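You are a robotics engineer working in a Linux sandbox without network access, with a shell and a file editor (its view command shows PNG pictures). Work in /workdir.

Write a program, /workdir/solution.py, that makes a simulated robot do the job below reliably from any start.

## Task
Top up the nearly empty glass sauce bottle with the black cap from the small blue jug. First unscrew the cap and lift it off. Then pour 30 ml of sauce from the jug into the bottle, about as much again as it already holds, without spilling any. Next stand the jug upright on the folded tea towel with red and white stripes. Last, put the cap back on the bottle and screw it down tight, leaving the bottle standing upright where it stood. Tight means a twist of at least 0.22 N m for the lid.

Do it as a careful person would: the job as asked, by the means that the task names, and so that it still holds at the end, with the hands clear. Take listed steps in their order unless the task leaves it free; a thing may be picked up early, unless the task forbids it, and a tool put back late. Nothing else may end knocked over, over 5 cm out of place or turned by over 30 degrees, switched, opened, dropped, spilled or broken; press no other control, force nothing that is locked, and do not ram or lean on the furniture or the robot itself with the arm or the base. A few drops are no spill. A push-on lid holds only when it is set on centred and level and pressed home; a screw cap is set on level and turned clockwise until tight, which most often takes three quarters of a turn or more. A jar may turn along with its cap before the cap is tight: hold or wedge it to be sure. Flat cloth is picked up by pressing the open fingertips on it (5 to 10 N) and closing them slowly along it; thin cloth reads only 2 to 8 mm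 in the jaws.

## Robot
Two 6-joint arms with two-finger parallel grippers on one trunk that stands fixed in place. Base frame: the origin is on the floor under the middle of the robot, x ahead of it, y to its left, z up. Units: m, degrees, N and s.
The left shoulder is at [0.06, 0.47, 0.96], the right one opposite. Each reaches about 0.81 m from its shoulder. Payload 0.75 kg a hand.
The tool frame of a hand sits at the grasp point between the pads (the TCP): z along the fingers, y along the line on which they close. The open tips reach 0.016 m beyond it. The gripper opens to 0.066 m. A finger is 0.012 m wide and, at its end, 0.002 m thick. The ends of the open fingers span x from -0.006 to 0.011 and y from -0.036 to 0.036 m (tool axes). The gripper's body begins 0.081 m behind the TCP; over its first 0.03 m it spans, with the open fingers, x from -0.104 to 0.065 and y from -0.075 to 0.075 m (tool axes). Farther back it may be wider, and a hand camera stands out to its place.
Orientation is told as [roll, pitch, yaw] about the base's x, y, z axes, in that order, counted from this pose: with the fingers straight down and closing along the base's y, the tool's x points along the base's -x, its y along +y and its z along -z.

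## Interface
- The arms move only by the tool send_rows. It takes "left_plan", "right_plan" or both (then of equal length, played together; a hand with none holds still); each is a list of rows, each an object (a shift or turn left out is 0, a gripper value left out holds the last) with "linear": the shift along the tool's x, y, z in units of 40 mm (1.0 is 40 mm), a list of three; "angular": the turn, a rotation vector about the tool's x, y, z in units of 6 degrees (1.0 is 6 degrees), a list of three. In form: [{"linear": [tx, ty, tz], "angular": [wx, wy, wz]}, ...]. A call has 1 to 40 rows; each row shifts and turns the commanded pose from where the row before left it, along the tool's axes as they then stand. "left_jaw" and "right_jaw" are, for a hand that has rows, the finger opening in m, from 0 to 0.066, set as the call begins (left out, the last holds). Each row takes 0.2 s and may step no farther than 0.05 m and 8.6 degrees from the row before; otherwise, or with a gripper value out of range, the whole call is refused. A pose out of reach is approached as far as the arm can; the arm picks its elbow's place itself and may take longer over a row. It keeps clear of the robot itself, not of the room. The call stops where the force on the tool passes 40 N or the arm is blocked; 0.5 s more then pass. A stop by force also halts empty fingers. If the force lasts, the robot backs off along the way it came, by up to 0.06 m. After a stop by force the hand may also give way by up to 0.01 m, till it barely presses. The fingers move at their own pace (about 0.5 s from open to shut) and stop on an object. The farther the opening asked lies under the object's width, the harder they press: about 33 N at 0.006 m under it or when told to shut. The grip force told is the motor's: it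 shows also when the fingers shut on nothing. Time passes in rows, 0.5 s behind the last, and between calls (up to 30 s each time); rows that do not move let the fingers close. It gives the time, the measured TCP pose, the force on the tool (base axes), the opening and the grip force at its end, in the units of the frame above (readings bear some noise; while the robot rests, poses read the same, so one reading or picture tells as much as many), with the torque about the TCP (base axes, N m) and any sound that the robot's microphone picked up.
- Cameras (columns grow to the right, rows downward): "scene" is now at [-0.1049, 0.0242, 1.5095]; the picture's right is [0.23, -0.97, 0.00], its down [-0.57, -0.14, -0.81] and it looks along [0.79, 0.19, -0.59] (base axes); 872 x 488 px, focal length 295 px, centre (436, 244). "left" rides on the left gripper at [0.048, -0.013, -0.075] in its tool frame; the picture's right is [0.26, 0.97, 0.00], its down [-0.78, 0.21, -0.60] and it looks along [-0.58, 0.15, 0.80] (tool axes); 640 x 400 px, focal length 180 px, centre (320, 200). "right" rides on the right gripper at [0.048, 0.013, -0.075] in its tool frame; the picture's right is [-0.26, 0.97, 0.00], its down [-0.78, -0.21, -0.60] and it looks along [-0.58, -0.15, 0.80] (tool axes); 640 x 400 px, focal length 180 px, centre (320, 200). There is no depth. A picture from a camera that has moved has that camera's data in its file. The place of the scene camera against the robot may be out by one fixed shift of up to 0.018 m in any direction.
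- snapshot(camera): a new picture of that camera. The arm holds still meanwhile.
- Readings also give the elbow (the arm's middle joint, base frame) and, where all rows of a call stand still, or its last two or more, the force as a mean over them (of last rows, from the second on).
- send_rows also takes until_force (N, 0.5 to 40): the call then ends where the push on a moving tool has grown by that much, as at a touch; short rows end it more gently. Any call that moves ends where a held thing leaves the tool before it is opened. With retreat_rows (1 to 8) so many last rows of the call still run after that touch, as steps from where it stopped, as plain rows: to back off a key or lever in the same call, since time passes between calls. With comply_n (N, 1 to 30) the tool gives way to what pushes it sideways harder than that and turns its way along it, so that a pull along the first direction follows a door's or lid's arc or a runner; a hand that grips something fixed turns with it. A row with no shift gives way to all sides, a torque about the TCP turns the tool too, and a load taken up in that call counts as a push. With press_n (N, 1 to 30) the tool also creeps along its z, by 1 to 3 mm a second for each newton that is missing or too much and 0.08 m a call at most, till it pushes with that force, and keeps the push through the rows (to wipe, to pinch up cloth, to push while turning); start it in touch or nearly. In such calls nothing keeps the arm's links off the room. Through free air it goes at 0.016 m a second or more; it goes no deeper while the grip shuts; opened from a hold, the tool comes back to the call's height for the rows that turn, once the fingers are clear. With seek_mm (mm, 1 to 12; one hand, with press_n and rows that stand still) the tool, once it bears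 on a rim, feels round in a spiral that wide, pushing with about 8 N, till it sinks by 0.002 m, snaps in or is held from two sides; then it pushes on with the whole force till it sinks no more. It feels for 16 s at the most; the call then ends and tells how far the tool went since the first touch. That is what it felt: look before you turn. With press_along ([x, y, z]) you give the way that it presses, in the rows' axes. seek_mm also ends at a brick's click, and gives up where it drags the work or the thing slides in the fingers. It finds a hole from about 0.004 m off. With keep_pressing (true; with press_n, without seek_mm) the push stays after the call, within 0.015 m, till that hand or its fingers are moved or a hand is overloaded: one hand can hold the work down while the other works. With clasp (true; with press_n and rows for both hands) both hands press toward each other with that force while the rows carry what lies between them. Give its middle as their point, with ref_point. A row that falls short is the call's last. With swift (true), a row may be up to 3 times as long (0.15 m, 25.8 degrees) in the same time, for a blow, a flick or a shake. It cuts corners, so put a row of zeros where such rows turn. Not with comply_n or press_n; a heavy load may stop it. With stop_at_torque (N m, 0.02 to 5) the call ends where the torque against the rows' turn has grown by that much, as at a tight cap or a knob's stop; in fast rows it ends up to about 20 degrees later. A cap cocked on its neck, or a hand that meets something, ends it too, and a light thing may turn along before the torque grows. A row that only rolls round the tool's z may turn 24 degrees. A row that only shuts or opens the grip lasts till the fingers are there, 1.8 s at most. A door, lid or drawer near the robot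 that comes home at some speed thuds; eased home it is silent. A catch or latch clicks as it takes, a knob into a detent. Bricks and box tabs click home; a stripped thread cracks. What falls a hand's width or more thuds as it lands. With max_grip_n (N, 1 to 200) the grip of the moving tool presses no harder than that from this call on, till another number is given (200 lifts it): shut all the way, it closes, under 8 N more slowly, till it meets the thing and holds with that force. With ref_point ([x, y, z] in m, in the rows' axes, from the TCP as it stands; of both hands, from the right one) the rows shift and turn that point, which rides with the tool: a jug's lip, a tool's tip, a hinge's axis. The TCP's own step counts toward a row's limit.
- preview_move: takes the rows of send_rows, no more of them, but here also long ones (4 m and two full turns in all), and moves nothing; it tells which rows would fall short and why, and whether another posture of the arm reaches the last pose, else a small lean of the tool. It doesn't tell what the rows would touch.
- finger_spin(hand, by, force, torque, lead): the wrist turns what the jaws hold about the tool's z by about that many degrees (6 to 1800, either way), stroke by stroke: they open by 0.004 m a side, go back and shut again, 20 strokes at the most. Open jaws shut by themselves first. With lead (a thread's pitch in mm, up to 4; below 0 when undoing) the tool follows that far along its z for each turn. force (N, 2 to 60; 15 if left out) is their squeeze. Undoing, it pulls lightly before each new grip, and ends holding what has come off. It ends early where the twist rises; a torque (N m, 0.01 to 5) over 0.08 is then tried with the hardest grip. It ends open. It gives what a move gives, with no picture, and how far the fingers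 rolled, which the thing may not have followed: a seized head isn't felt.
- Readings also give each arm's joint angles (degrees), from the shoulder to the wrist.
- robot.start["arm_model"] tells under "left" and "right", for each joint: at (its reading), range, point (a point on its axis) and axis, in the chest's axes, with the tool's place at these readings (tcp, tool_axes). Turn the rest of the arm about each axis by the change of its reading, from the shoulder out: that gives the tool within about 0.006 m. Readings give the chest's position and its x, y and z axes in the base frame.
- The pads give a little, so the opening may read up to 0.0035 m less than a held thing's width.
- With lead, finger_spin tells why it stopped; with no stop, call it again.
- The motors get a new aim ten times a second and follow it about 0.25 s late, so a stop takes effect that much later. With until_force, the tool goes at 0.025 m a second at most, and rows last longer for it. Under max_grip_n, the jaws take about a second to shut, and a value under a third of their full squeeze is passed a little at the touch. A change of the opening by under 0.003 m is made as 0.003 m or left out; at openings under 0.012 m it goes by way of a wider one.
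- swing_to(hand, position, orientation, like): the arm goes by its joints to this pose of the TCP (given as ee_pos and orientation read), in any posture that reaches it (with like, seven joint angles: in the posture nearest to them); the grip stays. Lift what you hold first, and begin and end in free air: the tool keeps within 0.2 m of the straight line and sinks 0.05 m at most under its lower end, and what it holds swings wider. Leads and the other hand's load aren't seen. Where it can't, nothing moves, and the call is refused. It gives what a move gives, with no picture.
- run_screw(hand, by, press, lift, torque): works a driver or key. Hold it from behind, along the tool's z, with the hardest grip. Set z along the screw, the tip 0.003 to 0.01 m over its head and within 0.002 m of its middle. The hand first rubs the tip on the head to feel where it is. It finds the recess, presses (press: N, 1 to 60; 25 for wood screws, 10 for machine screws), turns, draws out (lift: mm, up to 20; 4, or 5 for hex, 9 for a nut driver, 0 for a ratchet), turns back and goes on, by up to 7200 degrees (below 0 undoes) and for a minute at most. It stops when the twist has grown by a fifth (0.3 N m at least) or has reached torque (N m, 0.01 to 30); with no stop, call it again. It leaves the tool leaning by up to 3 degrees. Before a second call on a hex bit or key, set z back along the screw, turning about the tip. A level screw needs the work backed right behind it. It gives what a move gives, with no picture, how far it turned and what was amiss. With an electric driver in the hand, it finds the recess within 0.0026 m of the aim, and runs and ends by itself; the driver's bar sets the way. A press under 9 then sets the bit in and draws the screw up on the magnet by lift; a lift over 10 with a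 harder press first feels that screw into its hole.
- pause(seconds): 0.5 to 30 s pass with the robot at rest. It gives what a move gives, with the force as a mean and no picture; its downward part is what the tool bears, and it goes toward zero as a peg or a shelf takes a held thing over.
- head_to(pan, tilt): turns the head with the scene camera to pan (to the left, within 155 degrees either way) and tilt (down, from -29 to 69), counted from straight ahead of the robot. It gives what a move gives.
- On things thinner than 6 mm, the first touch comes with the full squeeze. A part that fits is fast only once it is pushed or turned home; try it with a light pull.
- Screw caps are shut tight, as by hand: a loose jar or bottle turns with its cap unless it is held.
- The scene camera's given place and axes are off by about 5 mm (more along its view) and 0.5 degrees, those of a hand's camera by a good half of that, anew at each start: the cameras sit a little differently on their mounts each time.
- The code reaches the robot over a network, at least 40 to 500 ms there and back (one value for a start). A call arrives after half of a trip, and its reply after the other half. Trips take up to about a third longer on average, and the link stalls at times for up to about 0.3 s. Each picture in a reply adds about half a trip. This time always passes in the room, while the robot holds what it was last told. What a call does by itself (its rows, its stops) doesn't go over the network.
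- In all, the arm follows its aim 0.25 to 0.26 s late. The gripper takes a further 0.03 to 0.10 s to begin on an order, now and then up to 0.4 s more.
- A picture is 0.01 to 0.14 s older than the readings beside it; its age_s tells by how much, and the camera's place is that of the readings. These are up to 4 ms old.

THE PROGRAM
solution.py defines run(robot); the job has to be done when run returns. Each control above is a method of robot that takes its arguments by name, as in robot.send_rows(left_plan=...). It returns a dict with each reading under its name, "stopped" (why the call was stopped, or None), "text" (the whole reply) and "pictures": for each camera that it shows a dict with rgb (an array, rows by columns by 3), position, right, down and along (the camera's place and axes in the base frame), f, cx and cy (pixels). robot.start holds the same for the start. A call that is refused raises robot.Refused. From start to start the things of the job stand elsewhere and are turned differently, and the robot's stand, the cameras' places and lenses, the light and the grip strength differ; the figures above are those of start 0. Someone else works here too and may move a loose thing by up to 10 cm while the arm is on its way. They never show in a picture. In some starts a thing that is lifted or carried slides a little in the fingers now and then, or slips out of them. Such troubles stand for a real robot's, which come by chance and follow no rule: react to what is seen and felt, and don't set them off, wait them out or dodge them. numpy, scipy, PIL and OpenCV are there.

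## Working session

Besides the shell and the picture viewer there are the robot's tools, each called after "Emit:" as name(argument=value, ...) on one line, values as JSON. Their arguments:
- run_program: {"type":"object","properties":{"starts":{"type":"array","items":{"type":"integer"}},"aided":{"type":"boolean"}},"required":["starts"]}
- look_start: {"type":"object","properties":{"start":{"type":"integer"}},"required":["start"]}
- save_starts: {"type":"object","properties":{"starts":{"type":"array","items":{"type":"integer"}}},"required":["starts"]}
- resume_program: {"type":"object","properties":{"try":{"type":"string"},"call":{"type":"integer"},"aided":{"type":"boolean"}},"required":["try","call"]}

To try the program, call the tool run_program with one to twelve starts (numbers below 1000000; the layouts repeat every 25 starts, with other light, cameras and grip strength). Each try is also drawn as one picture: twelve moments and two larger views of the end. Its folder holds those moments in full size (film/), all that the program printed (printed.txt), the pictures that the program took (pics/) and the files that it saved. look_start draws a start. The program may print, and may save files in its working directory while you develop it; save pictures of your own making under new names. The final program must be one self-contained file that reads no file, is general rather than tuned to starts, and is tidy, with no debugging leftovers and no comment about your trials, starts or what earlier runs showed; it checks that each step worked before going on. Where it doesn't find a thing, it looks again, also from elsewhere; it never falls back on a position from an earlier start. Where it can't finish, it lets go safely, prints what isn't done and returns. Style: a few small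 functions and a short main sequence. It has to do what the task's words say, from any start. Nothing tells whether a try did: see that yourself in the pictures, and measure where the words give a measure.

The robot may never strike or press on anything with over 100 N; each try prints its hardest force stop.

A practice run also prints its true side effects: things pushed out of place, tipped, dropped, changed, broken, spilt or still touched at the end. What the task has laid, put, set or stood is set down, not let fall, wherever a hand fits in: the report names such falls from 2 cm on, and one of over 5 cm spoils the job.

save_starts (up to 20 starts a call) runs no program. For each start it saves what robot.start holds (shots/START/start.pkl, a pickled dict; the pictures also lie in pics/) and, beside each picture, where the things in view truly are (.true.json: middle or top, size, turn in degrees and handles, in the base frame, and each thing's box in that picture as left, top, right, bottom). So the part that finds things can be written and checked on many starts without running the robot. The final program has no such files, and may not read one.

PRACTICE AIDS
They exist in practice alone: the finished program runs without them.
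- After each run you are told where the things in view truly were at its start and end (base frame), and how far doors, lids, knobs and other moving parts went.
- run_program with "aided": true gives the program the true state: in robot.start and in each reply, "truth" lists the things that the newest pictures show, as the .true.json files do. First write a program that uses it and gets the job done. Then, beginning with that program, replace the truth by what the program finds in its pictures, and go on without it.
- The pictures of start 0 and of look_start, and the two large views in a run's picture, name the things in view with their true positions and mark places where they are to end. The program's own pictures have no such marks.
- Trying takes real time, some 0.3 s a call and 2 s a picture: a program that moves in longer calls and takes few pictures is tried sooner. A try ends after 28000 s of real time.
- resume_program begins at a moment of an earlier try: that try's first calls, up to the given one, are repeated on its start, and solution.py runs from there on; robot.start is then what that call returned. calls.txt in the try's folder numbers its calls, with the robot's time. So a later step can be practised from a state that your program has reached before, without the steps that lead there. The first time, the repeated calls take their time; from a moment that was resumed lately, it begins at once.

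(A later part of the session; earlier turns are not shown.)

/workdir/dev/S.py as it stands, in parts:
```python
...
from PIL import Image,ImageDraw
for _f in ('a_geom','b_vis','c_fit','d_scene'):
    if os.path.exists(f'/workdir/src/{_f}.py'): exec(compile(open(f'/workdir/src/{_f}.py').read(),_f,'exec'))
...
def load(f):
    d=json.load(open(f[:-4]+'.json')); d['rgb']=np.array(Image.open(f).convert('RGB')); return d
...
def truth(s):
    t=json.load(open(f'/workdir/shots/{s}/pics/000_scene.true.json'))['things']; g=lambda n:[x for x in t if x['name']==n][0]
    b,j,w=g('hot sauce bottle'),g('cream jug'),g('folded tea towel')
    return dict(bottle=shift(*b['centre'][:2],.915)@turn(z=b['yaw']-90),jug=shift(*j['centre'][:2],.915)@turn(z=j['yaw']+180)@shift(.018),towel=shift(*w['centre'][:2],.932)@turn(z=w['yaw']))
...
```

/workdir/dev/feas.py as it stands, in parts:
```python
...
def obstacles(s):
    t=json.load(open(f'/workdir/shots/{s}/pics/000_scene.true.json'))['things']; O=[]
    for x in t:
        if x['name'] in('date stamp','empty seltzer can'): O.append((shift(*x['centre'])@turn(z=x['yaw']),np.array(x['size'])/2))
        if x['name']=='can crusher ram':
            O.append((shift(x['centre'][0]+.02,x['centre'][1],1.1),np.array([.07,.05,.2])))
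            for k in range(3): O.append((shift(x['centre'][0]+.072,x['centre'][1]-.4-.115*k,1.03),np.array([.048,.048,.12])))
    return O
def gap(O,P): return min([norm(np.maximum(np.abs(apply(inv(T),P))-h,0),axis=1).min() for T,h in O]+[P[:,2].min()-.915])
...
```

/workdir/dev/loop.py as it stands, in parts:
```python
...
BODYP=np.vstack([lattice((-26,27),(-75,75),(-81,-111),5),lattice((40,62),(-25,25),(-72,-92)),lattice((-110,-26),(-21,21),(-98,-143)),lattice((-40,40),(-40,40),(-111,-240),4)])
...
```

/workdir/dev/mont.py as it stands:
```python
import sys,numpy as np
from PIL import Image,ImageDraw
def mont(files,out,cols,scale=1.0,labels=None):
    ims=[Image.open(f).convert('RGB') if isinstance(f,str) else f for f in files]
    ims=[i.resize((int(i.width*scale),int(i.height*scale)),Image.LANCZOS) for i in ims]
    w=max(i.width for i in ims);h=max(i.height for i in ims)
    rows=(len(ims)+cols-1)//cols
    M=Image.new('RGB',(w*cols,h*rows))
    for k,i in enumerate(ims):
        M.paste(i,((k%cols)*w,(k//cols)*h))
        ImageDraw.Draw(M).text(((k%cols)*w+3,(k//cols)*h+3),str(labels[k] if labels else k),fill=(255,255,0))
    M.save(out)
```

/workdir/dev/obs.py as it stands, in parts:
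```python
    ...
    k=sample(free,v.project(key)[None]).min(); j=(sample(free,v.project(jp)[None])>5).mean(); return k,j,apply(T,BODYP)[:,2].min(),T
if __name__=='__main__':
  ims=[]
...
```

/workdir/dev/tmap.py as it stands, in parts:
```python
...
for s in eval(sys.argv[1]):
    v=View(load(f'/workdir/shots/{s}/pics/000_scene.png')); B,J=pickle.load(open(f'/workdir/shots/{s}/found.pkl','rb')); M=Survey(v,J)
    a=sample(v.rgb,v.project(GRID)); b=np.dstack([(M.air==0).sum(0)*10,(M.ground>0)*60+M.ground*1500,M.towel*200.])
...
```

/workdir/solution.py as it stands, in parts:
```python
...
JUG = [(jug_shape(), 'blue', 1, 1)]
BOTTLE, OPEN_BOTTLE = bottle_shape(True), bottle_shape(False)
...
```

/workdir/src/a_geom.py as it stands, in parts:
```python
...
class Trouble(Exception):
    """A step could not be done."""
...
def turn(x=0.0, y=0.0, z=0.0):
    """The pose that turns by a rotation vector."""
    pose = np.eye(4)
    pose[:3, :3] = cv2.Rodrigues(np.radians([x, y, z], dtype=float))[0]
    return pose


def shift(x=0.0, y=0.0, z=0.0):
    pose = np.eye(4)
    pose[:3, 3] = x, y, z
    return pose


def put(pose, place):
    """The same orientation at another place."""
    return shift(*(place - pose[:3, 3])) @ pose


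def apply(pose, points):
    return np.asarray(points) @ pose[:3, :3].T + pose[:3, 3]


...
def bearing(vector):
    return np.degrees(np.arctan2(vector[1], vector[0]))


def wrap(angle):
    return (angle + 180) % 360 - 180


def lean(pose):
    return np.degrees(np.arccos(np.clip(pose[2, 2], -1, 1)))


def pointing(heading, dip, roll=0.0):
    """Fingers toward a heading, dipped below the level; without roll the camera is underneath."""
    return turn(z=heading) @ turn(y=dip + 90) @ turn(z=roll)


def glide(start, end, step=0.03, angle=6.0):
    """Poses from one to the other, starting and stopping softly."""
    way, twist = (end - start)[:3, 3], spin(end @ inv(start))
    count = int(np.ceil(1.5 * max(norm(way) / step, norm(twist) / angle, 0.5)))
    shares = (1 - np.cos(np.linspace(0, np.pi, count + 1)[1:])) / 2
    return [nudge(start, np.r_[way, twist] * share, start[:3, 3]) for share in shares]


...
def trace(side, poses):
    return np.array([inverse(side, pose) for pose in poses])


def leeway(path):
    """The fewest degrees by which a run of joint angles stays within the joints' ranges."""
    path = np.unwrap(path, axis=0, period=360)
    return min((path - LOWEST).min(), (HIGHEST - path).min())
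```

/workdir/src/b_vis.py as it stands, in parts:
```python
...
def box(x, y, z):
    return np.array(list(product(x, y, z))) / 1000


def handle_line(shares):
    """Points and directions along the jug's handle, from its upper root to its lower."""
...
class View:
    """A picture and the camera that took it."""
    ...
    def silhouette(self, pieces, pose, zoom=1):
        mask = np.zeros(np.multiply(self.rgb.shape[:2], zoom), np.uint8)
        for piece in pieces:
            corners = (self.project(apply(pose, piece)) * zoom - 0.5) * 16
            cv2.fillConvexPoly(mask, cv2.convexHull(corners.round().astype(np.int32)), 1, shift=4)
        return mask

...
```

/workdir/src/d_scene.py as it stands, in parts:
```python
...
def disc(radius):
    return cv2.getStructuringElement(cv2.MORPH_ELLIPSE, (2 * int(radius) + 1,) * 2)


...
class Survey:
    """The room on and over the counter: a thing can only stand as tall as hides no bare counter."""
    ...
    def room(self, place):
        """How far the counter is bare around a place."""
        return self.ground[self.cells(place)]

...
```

View /tmp/a.png

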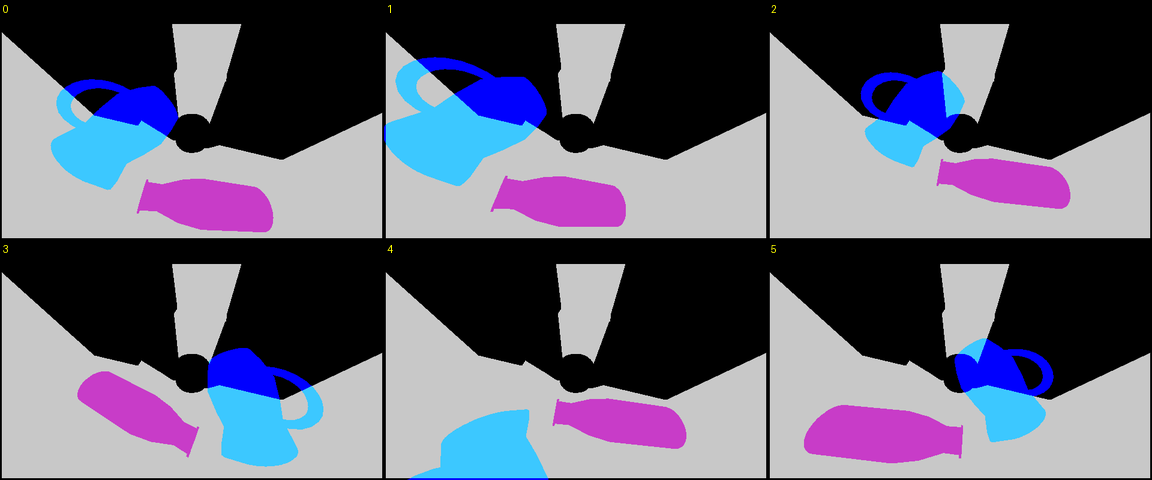

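```bash
cd /workdir; cat > src/f_plan.py <<'E'
# ---------------------------------------------------------------- grips and plans

LEFT, RIGHT = 1, -1
LIP, MOUTH = np.array([0.0385, 0, 0.1]), 0.168
HAND = np.vstack([box((-26, 27), range(-75, 76, 30), (-81, -111)), box((40, 62), (-25, 25), (-72, -92)),
                  box((-110, -70), (-21, 21), (-95, -140)), box((-35, 35), (-35, 35), (-150, -195, -240)),
                  box((-20, 20), (-50, 50), [-45])])


def upright(pose):
    """The same axis and foot, without the turn about that axis."""
    sideways = np.cross([0, 0, 1], pose[:3, 2])
    return put(turn(*sideways / (norm(sideways) + 1e-9) * lean(pose)), pose[:3, 3])


def neck_grip(heading, dip=30):
    return shift(z=0.14) @ pointing(heading, dip) @ shift(-0.003, 0, -0.008)


def body_grip(heading):
    return shift(z=0.075) @ pointing(heading, 14) @ shift(-0.003)


def collar_grip(heading, dip):
    return shift(z=0.079) @ pointing(heading, dip) @ shift(-0.003, 0, -0.004)


def handle_grip(side, share=0.36, heading=80, dip=22):
    """One finger through the jug's handle, from its right (1) or its left (-1)."""
    (point,), (along,) = handle_line([share])
    ahead = pointing(heading * side, dip)[:3, 2]
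    across = np.cross(ahead, along) / norm(np.cross(ahead, along))
    pose = np.eye(4)
    pose[:3] = np.array([np.cross(across, ahead), across, ahead, point]).T
    return pose @ shift(-0.003, 0, -0.003)


def pouring(heading, tilt, rise=0.016):
    """The jug's pose against the bottle's foot, its lip over the mouth."""
    return turn(z=heading) @ shift(-0.003, 0, MOUTH + rise) @ turn(y=tilt) @ shift(*-LIP)


def choose(what, options, margins):
    """The option that is roomiest all round; a margin of 1 is ample, one of 0 too tight."""
    best, least = None, 1.0
    for option in options:
        cost = 0
        for margin in margins(*option):
            cost += np.exp(-4 * margin)
            if cost >= least:
                break
        else:
            best, least = option, cost
    if best is None:
        raise Trouble('no room to ' + what)
    choose.last=np.round(list(margins(*best)),1)
    return best


def ease(side, *poses):
    """The margin of the joints on the way through these poses."""
    way = [pose for pair in zip(poses, poses[1:]) for pose in glide(*pair, 0.15, 30)]
    return (leeway(trace(side, [poses[0]] + way)) + 5) / 20


def approach(tool, rise=0.1):
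    return tool @ shift(z=-0.1), tool, shift(z=rise) @ tool


def swept(tool):
    """Points of the hand as it comes up to a pose."""
    return np.vstack([apply(tool @ shift(z=-back), HAND) for back in (0, 0.04, 0.08)])


def apart(points, place, radius, height):
    """How far the points stay from a round thing that stands at a place."""
    off = points - place
    return np.hypot(np.maximum(norm(off[:, :2], axis=1) - radius, 0), np.maximum(off[:, 2] - height, 0)).min()


def spots(survey, room):
    """Bare places on the counter, the roomiest first."""
    places = GRID[::4, ::4][survey.ground[::4, ::4] > room]
    return [shift(*place) for place in sorted(places, key=survey.room, reverse=True) if place[0] < 0.7 and place[1] < 0.3]


def plan_bottle_pick(survey, bottle):
    def margins(heading, dip):
        tool = upright(bottle) @ neck_grip(heading, dip)
        yield 1.5 - abs(dip - 30) / 20
        yield survey.gap(swept(tool)) / 0.05
        yield ease(LEFT, *approach(tool))

    return choose('take the bottle', product(range(-110, 41, 10), (30, 22, 38)), margins)


def plan_jug_pick(survey, jug):
    def margins(heading, dip):
        tool = jug @ collar_grip(heading, dip)
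        yield (abs(wrap(2 * heading + 180)) / 2 - 35) / 25
        yield (dip - 20) / 20
        yield survey.gap(swept(tool)) / 0.05
        yield ease(LEFT, *approach(tool, 0.07))

    return collar_grip(*choose('take the jug', product(range(0, 360, 10), (45, 38, 31)), margins))


def handle_margins(survey, jug, side):
    tool = jug @ handle_grip(side)
    yield survey.gap(swept(tool) + [0, 0, 0.02]) / 0.05
    yield ease(RIGHT, *approach(tool, 0.15))


def plan_jug_move(survey, tool, held):
    """Where the left hand stands the jug so that the right can take its handle."""
    def margins(spot, yaw):
        jug, side = spot @ turn(z=yaw), 1 if np.sin(np.radians(50 - yaw)) > 0 else -1
        yield (survey.room(spot[:3, 3]) - 0.03) / 0.04
        yield 0.6 + 3 * spot[1, 3]
        yield from handle_margins(survey, jug, side)
        down = jug @ inv(held)
        yield survey.gap(swept(down)) / 0.05
        yield ease(LEFT, tool, shift(z=0.07) @ down, down, down @ shift(z=-0.08))

    spot, yaw = choose('move the jug', product(spots(survey, 0.04), range(-180, 180, 15)), margins)
    return spot @ turn(z=yaw)


def plan_handle(survey, jug):
    return choose("take the jug's handle", [(1,), (-1,)], lambda side: handle_margins(survey, jug, side))[0]


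def plan_stand(survey, jug, side, tool, held):
    """Where the right hand stands the open bottle, and from which heading."""
    corridor, towel = swept(jug @ handle_grip(side)), GRID[survey.towel].mean(0)

    def margins(spot, heading):
        place, down = spot[:3, 3], spot @ body_grip(heading)
        yield (survey.room(place) - 0.02) / 0.04
        yield (norm(place - jug[:3, 3]) - 0.1) / 0.05
        yield apart(corridor, place, 0.024, 0.17) / 0.05
        yield (norm(place - towel) - 0.09) / 0.06
        yield min(apart(swept(down), other, 0.045, 0.12) for other in (jug[:3, 3], towel)) / 0.05
        yield survey.gap(swept(down) + [0, 0, 0.02]) / 0.05
        yield ease(RIGHT, tool, shift(z=0.2) @ down, down, down @ shift(z=-0.08))
        yield max(ease(RIGHT, *(spot @ pouring(50 - side * off, tilt) @ handle_grip(side) for tilt in (0, 75))) for off in (50, 70, 90))

    return choose('stand the bottle', product(spots(survey, 0.03), range(-20, 121, 10)), margins)
E
cd dev; sed -i "s/('a_geom','b_vis','c_fit','d_scene')/('a_geom','b_vis','c_fit','d_scene','f_plan')/" S.py
cat > tplan.py <<'E'
from S import *
import sys,time
def erased(s,*things):
    p=load(f'/workdir/shots/{s}/pics/000_scene.png'); v=View(p); m=sum(v.silhouette([x for part in sh for x in part[0]],T) for sh,T in things); m=cv2.dilate(m,disc(3))
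    p['rgb']=cv2.inpaint(p['rgb'],(m>0).astype(np.uint8),3,cv2.INPAINT_TELEA); return View(p)
PARK=shift(.36,-.36,1.13)@body_grip(50)
if __name__=='__main__':
  for s in eval(sys.argv[1]):
    v=View(load(f'/workdir/shots/{s}/pics/000_scene.png')); B,J=pickle.load(open(f'/workdir/shots/{s}/found.pkl','rb')); out=[s]; t0=time.time()
    if s%25==10: J=put(truth(s)['jug'],J[:3,3])
    try:
        out+=[plan_bottle_pick(Survey(v),B),choose.last]
        M=Survey(erased(s,(BOTTLE,B)),J); g=plan_jug_pick(M,J); out+=[choose.last]
        J1=plan_jug_move(M,shift(z=.07)@J@g,inv(g)); out+=['J',J1[:2,3].round(2),round(bearing(J1[:3,0])),choose.last]
        M=Survey(erased(s,(BOTTLE,B),(JUG,J))); side=plan_handle(M,J1)
        P,h=plan_stand(M,J1,side,PARK,None); out+=['P',P[:2,3].round(2),h,choose.last]
    except Trouble as e: out+=[e]
    print(*out,'%.0fs'%(time.time()-t0),flush=True)
E
(python3 tplan.py "range(0,13)" > /tmp/o1 2>&1 & python3 tplan.py "range(13,25)" > /tmp/o2 2>&1; wait); cat /tmp/o1 /tmp/o2
```

```text
0 (10, 22) [1.1 0.5 0.7] [1.  1.2 0.5 1.4] J [0.4 0.1] 0 [1.  0.9 1.  0.8 1.1 1. ] P [ 0.52 -0.22] 60 [1.9 4.8 3.2 2.2 2.6 2.  2.  1.4] 3s
1 (0, 22) [1.1 1.  1.4] [1.  1.2 0.2 2.1] J [0.36 0.1 ] -30 [1.2 0.9 1.6 0.9 1.5 2.1] P [ 0.56 -0.12] 70 [0.3 3.9 4.9 0.9 1.4 1.5 1.1 0.7] 3s
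2 (-30, 30) [1.5 1.4 1.6] [1.8 1.2 0.4 1. ] J [0.46 0.08] 0 [1.3 0.8 1.7 1.1 1.  1. ] P [ 0.38 -0.3 ] 80 [0.9 5.8 1.1 1.4 2.7 1.9 1.9 1.5] 3s
3 (-50, 30) [1.5 0.9 1.2] [0.6 1.2 0.6 0.7] J [0.34 0.14] 15 [0.3 1.  1.  1.2 0.2 1.1] P [ 0.56 -0.1 ] 60 [0.9 4.5 3.3 1.6 1.8 1.5 1.4 0.6] 4s
4 (0, 30) [1.5 0.8 1.3] [1.4 1.2 0.5 0.7] J [0.38 0.02] -45 [1.3 0.7 2.1 1.1 1.  0.7] P [ 0.34 -0.16] -10 [0.9 1.7 1.5 1.3 1.8 2.2 1.6 1.6] 3s
5 (0, 22) [1.1 0.7 1.3] [1.  1.2 0.1 1.4] J [0.36 0.1 ] 15 [1.  0.9 1.  1.6 1.3 1.6] P [ 0.56 -0.12] 80 [0.4 3.9 2.9 1.  1.4 0.2 0.6 0.7] 3s
6 (-80, 30) [1.5 0.5 1.1] [1.8 1.2 0.5 1. ] J [0.34 0.  ] -180 [0.6 0.6 1.1 1.2 0.8 1.4] P [ 0.32 -0.12] 90 [0.4 0.4 0.2 1.8 2.3 1.7 1.9 1.7] 3s
7 (-10, 22) [1.1 0.8 1.2] [1.4 0.6 0.2 1.6] J [0.38 0.12] 15 [1.6 1.  1.2 1.1 1.7 1.2] P [ 0.64 -0.16] 50 [0.4 5.6 4.3 1.6 1.  1.1 0.8 0.2] 2s
8 (-10, 22) [1.1 0.9 2.1] [1.4 0.9 0.2 1.6] J [0.36 0.08] 30 [1.3 0.8 1.2 1.4 1.3 1.6] P [ 0.32 -0.22] 90 [0.5 4.1 0.3 2.  3.2 2.3 1.9 1.5] 2s
9 (-20, 30) [1.5 1.5 1.3] [1.4 0.9 0.7 0.9] J [0.42 0.06] 150 [1.4 0.8 1.1 1.  2.  0.9] P [ 0.66 -0.22] 40 [0.4 5.4 3.3 1.7 1.1 1.3 1.  0.9] 3s
10 (-10, 30) [1.5 0.  1.9] [0.6 0.6 0.1 0.6] J [ 0.42 -0.02] -45 [2.2 0.5 1.3 0.8 0.9 0.7] P [ 0.34 -0.4 ] 70 [1.  5.8 4.7 1.4 3.  2.2 1.5 1.2] 4s
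11 (10, 30) [1.5 0.7 0.7] [1.8 1.2 0.2 0.9] J [0.34 0.12] 15 [0.4 1.  1.  1.4 1.6 1.3] P [ 0.48 -0.18] 80 [1.5 4.6 2.1 1.7 3.3 2.4 2.1 1.4] 5s
12 (-20, 30) [1.5 1.3 1.2] [0.6 0.6 0.4 0.6] J [0.48 0.02] -45 [2.1 0.7 1.2 1.  1.1 0.8] P [ 0.54 -0.28] 60 [1.6 4.1 4.5 2.3 2.3 1.8 2.3 1.6] 3s
13 (-20, 30) [1.5 0.6 0.8] [1.4 1.2 0.5 2.4] J [0.44 0.1 ] 0 [1.5 0.9 1.5 1.  1.9 1.1] P [ 0.64 -0.16] 50 [1.  4.6 3.9 0.9 0.7 1.1 0.8 0.2] 4s
14 (10, 22) [1.1 0.9 1.1] [1.8 1.2 0.4 0.6] J [0.36 0.02] 15 [1.3 0.7 1.7 1.9 1.5 0.6] P [ 0.54 -0.3 ] 60 [1.  5.3 2.9 1.3 2.5 2.  2.3 1.6] 4s
15 (-20, 30) [1.5 1.4 1.7] [2.2 0.6 0.2 1.5] J [0.38 0.1 ] 15 [1.5 0.9 1.  1.4 1.6 1.8] P [ 0.56 -0.16] 70 [0.9 4.3 2.8 1.4 1.5 1.5 1.4 1. ] 2s
16 (-40, 30) [1.5 0.1 0.5] [1.4 0.6 0.2 1. ] J [0.36 0.14] 15 [1.4 1.  1.1 1.  1.7 0.7] P [ 0.56 -0.1 ] 70 [1.  4.2 2.9 1.5 1.2 1.1 1.  0.6] 3s
17 (-30, 22) [1.1 1.1 1.1] [1.4 0.6 0.4 0.6] J [0.4  0.04] 0 [1.  0.7 1.5 1.  1.2 0.6] P [ 0.64 -0.22] 60 [0.6 5.1 4.7 1.2 0.8 1.  0.6 0.3] 4s
18 (-50, 22) [1.1 0.8 0.2] [1.4 0.9 0.1 1. ] J [0.36 0.02] 30 [1.2 0.7 1.6 2.  1.4 1. ] P [ 0.62 -0.32] 60 [0.8 6.6 3.  1.5 1.4 1.7 1.2 0.9] 3s
19 (-80, 30) [1.5 1.1 1.6] [1.  0.9 0.4 1.1] J [0.44 0.06] 15 [2.1 0.8 1.  1.3 1.2 1.1] P [ 0.56 -0.2 ] 70 [1.1 3.7 1.7 1.8 1.9 1.5 1.5 1.2] 3s
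20 (-70, 22) [1.1 0.5 0.6] [0.2 1.2 0.3 2.1] J [0.4  0.04] -45 [1.  0.7 2.7 1.2 2.4 1.1] P [ 0.4  -0.22] 90 [1.  3.2 3.3 1.5 2.9 2.2 2.1 1.5] 3s
21 (0, 38) [1.1 0.4 0.7] [1.  1.2 0.8 1.5] J [0.4  0.16] 0 [0.3 1.1 1.  0.4 1.  1.8] P [ 0.46 -0.16] 80 [1.1 4.5 2.2 1.7 3.4 3.  2.3 1.6] 8s
22 (-80, 30) [1.5 0.7 1. ] [1.  1.2 0.3 1.5] J [0.36 0.06] 165 [1.2 0.8 1.2 1.2 1.4 1.3] P [ 0.6 -0.2] 60 [0.9 5.1 2.4 1.1 1.4 1.1 1.3 0.8] 4s
23 (-10, 22) [1.1 1.2 1.3] [1.8 1.2 0.3 2.2] J [0.36 0.08] 15 [0.9 0.8 1.3 1.6 1.1 1.1] P [ 0.56 -0.22] 70 [1.4 5.2 3.3 1.6 1.5 1.3 1.6 1.2] 4s
24 (0, 22) [1.1 0.9 0.8] [1.  0.6 0.2 0.9] J [ 0.46 -0.02] -45 [1.4 0.5 1.  1.  1.  0.9] P [ 0.52 -0.28] 70 [1.6 3.3 3.9 2.1 2.7 1.9 2.2 1.9] 4s
```

```bash
cd /workdir; sed -i 's|return (leeway(trace(side, \[poses\[0\]\] + way)) + 5) / 20|return (leeway(trace(side, [poses[0]] + way)) + 4) / 13|' src/f_plan.py; cd dev; cat > tplan2.py <<'E'
from tplan import *
from feas import obstacles,gap,BODYP
def tg(O,tool,off): return round(1000*min(gap(O,apply(tool@shift(z=-b),BODYP)+off) for b in (0,.03,.06,.1)))
for s in eval(sys.argv[1]):
    v=View(load(f'/workdir/shots/{s}/pics/000_scene.png')); B,J=pickle.load(open(f'/workdir/shots/{s}/found.pkl','rb')); out=[s]; t=truth(s); off=(t['bottle']-B)[:3,3]; O=obstacles(s)
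    if s%25==10: J=put(truth(s)['jug'],J[:3,3])
    try:
        h,d=plan_bottle_pick(Survey(v),B); out+=[(h,d),tg(O+[(shift(*t['jug'][:2,3],.965),np.array([.04,.04,.05]))],upright(B)@neck_grip(h,d),off)]
        M=Survey(erased(s,(BOTTLE,B)),J); g=plan_jug_pick(M,J); out+=['jug',round(wrap(bearing(g[:3,2]))),round(lean(g)-90),tg(O,J@g,off),choose.last]
        J1=plan_jug_move(M,shift(z=.07)@J@g,inv(g)); out+=['J',J1[:2,3].round(2),round(bearing(J1[:3,0])),tg(O,J1@g,off),choose.last.min()]
        M=Survey(erased(s,(BOTTLE,B),(JUG,J))); side=plan_handle(M,J1); out+=[tg(O,J1@handle_grip(side),off)]
        P,h=plan_stand(M,J1,side,PARK,None); out+=['P',P[:2,3].round(2),h,choose.last]
    except Trouble as e: out+=[e]
    print(*out,flush=True)
E
(python3 tplan2.py "range(0,13)" > /tmp/o1 2>&1 & python3 tplan2.py "range(13,25)" > /tmp/o2 2>&1; wait); cat /tmp/o1 /tmp/o2
```

```text
0 (10, 22) 48 jug 30 45 45 [1.  1.2 0.5 2.1] J [0.4 0.1] 0 91 0.9 47 P [ 0.52 -0.22] 60 [1.9 4.8 3.2 2.2 2.6 2.  3.1 2.1]
1 (0, 22) 56 jug 30 45 45 [1.  1.2 0.2 3.2] J [0.36 0.1 ] -30 91 0.9 47 P [ 0.56 -0.12] 70 [0.3 3.9 4.9 0.9 1.4 1.5 1.7 1. ]
2 (-20, 30) 98 jug 10 45 44 [1.8 1.2 0.4 1.5] J [0.44 0.08] 0 45 0.8 47 P [ 0.38 -0.3 ] 70 [0.9 5.7 1.3 1.4 2.9 2.1 2.6 2.2]
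3 (-50, 30) 64 jug -40 45 91 [0.6 1.2 0.6 0.9] J [0.34 0.14] 15 91 0.2 47 P [ 0.56 -0.1 ] 60 [0.9 4.5 3.3 1.6 1.8 1.5 2.  0.8]
4 (0, 30) 100 jug 20 45 75 [1.4 1.2 0.5 1. ] J [0.38 0.02] -45 84 0.7 47 P [ 0.34 -0.16] 10 [0.9 1.7 1.5 1.3 2.3 1.9 2.  2.4]
5 (0, 30) 58 jug -30 45 43 [1.  1.2 0.1 2.1] J [0.36 0.12] 30 91 1.0 47 P [ 0.56 -0.12] 80 [0.4 4.2 2.  1.  1.4 0.2 0.8 1. ]
6 (-80, 30) 54 jug 170 45 44 [1.8 1.2 0.5 1.5] J [ 0.34 -0.02] -180 91 0.5 47 P [0.32 0.14] 40 [0.3 1.2 3.7 3.3 0.3 1.9 0.6 0.3]
7 (-20, 30) 74 jug 30 38 51 [1.  0.9 0.2 1.2] J [0.36 0.14] 15 79 1.0 47 P [0.44 0.02] 20 [0.6 0.9 0.6 0.7 0.5 0.8 0.7 1.1]
8 (0, 30) 85 jug -10 38 54 [1.8 0.9 0.2 1.8] J [0.36 0.08] 30 79 0.8 47 P [ 0.64 -0.22] 50 [0.4 6.2 3.3 1.8 2.  1.6 1.6 0.5]
9 (-20, 30) 104 jug -160 38 35 [1.4 0.9 0.7 1.3] J [0.42 0.08] 150 79 0.8 47 P [ 0.68 -0.2 ] 40 [0.6 5.6 3.7 1.9 1.  1.3 0.7 0.8]
10 (-80, 30) 25 jug 40 31 61 [0.6 0.6 0.1 0.8] J [ 0.38 -0.02] -45 68 0.5 47 P [ 0.34 -0.4 ] 70 [1.  5.6 4.9 1.4 3.  2.2 2.2 1.7]
11 (10, 30) 47 jug -10 45 91 [1.8 1.2 0.2 1.2] J [0.34 0.12] 15 91 0.4 47 P [ 0.54 -0.16] 60 [1.9 4.9 3.3 1.9 2.7 2.1 2.5 1.5]
12 (-20, 30) 129 jug 40 31 38 [0.6 0.6 0.4 0.8] J [0.5  0.02] -45 68 0.7 47 P [ 0.54 -0.28] 60 [1.6 4.1 4.3 2.3 2.3 1.8 3.4 2.4]
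13 (-20, 30) 54 jug 20 45 75 [1.4 1.2 0.5 3.6] J [0.44 0.1 ] 0 91 0.9 47 P [ 0.64 -0.16] 50 [1.  4.6 3.9 0.9 0.7 1.1 1.1 0.3]
14 (10, 22) 106 jug -10 45 83 [1.8 1.2 0.4 0.9] J [0.36 0.02] 15 91 0.7 47 P [ 0.56 -0.3 ] 60 [1.  5.5 3.3 1.4 2.5 2.  3.1 1.9]
15 (-20, 30) 87 jug 0 31 44 [2.2 0.6 0.2 2.3] J [0.38 0.1 ] 15 68 0.9 47 P [ 0.56 -0.16] 70 [0.9 4.3 2.8 1.4 1.5 1.5 2.  1.4]
16 (-40, 30) 34 jug 20 31 11 [1.4 0.6 0.2 1.4] J [0.36 0.14] 15 68 1.0 47 P [ 0.56 -0.1 ] 70 [1.  4.2 2.9 1.5 1.2 1.1 1.4 0.8]
17 (-40, 30) 90 jug 20 31 24 [1.4 0.6 0.4 0.8] J [0.38 0.04] 0 68 0.7 47 P [ 0.64 -0.22] 60 [0.6 5.4 5.1 1.2 0.8 1.  0.9 0.5]
18 (-50, 22) 54 jug -20 38 44 [1.4 0.9 0.1 1.4] J [0.38 0.02] 30 79 0.7 47 P [ 0.62 -0.32] 60 [0.8 6.3 2.6 1.5 1.4 1.7 1.7 1.3]
19 (-80, 30) 85 jug -30 38 79 [1.  0.9 0.4 1.6] J [0.46 0.06] 15 79 0.8 47 P [ 0.56 -0.2 ] 70 [1.1 3.6 1.3 1.8 1.9 1.5 2.3 1.7]
20 (-70, 22) 44 jug 50 45 58 [0.2 1.2 0.3 3.2] J [0.4 0.1] -30 91 0.9 47 P [ 0.4  -0.22] 70 [1.  4.4 3.4 1.5 3.3 2.5 2.7 2.2]
21 (0, 38) 43 jug 30 45 61 [1.  1.2 0.8 2.2] J [0.4  0.16] 0 91 0.3 47 P [ 0.54 -0.14] 70 [1.6 4.6 3.3 2.  3.  2.3 2.3 1.3]
22 (-70, 38) 50 jug -150 45 44 [1.  1.2 0.3 2.3] J [0.36 0.06] 165 91 0.8 47 P [ 0.6 -0.2] 60 [0.9 5.1 2.4 1.1 1.4 1.1 1.9 1.1]
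23 (-10, 30) 69 jug 10 45 31 [1.8 1.2 0.3 3.3] J [0.36 0.06] 15 81 0.8 47 P [ 0.56 -0.22] 70 [1.4 4.9 3.3 1.6 1.5 1.3 2.3 1.8]
24 (0, 22) 96 jug 30 45 45 [1.  1.2 0.2 0.6] J [ 0.44 -0.02] -45 91 0.5 47 P [ 0.54 -0.26] 60 [1.9 3.2 4.  2.2 2.3 1.8 3.4 2.4]
```

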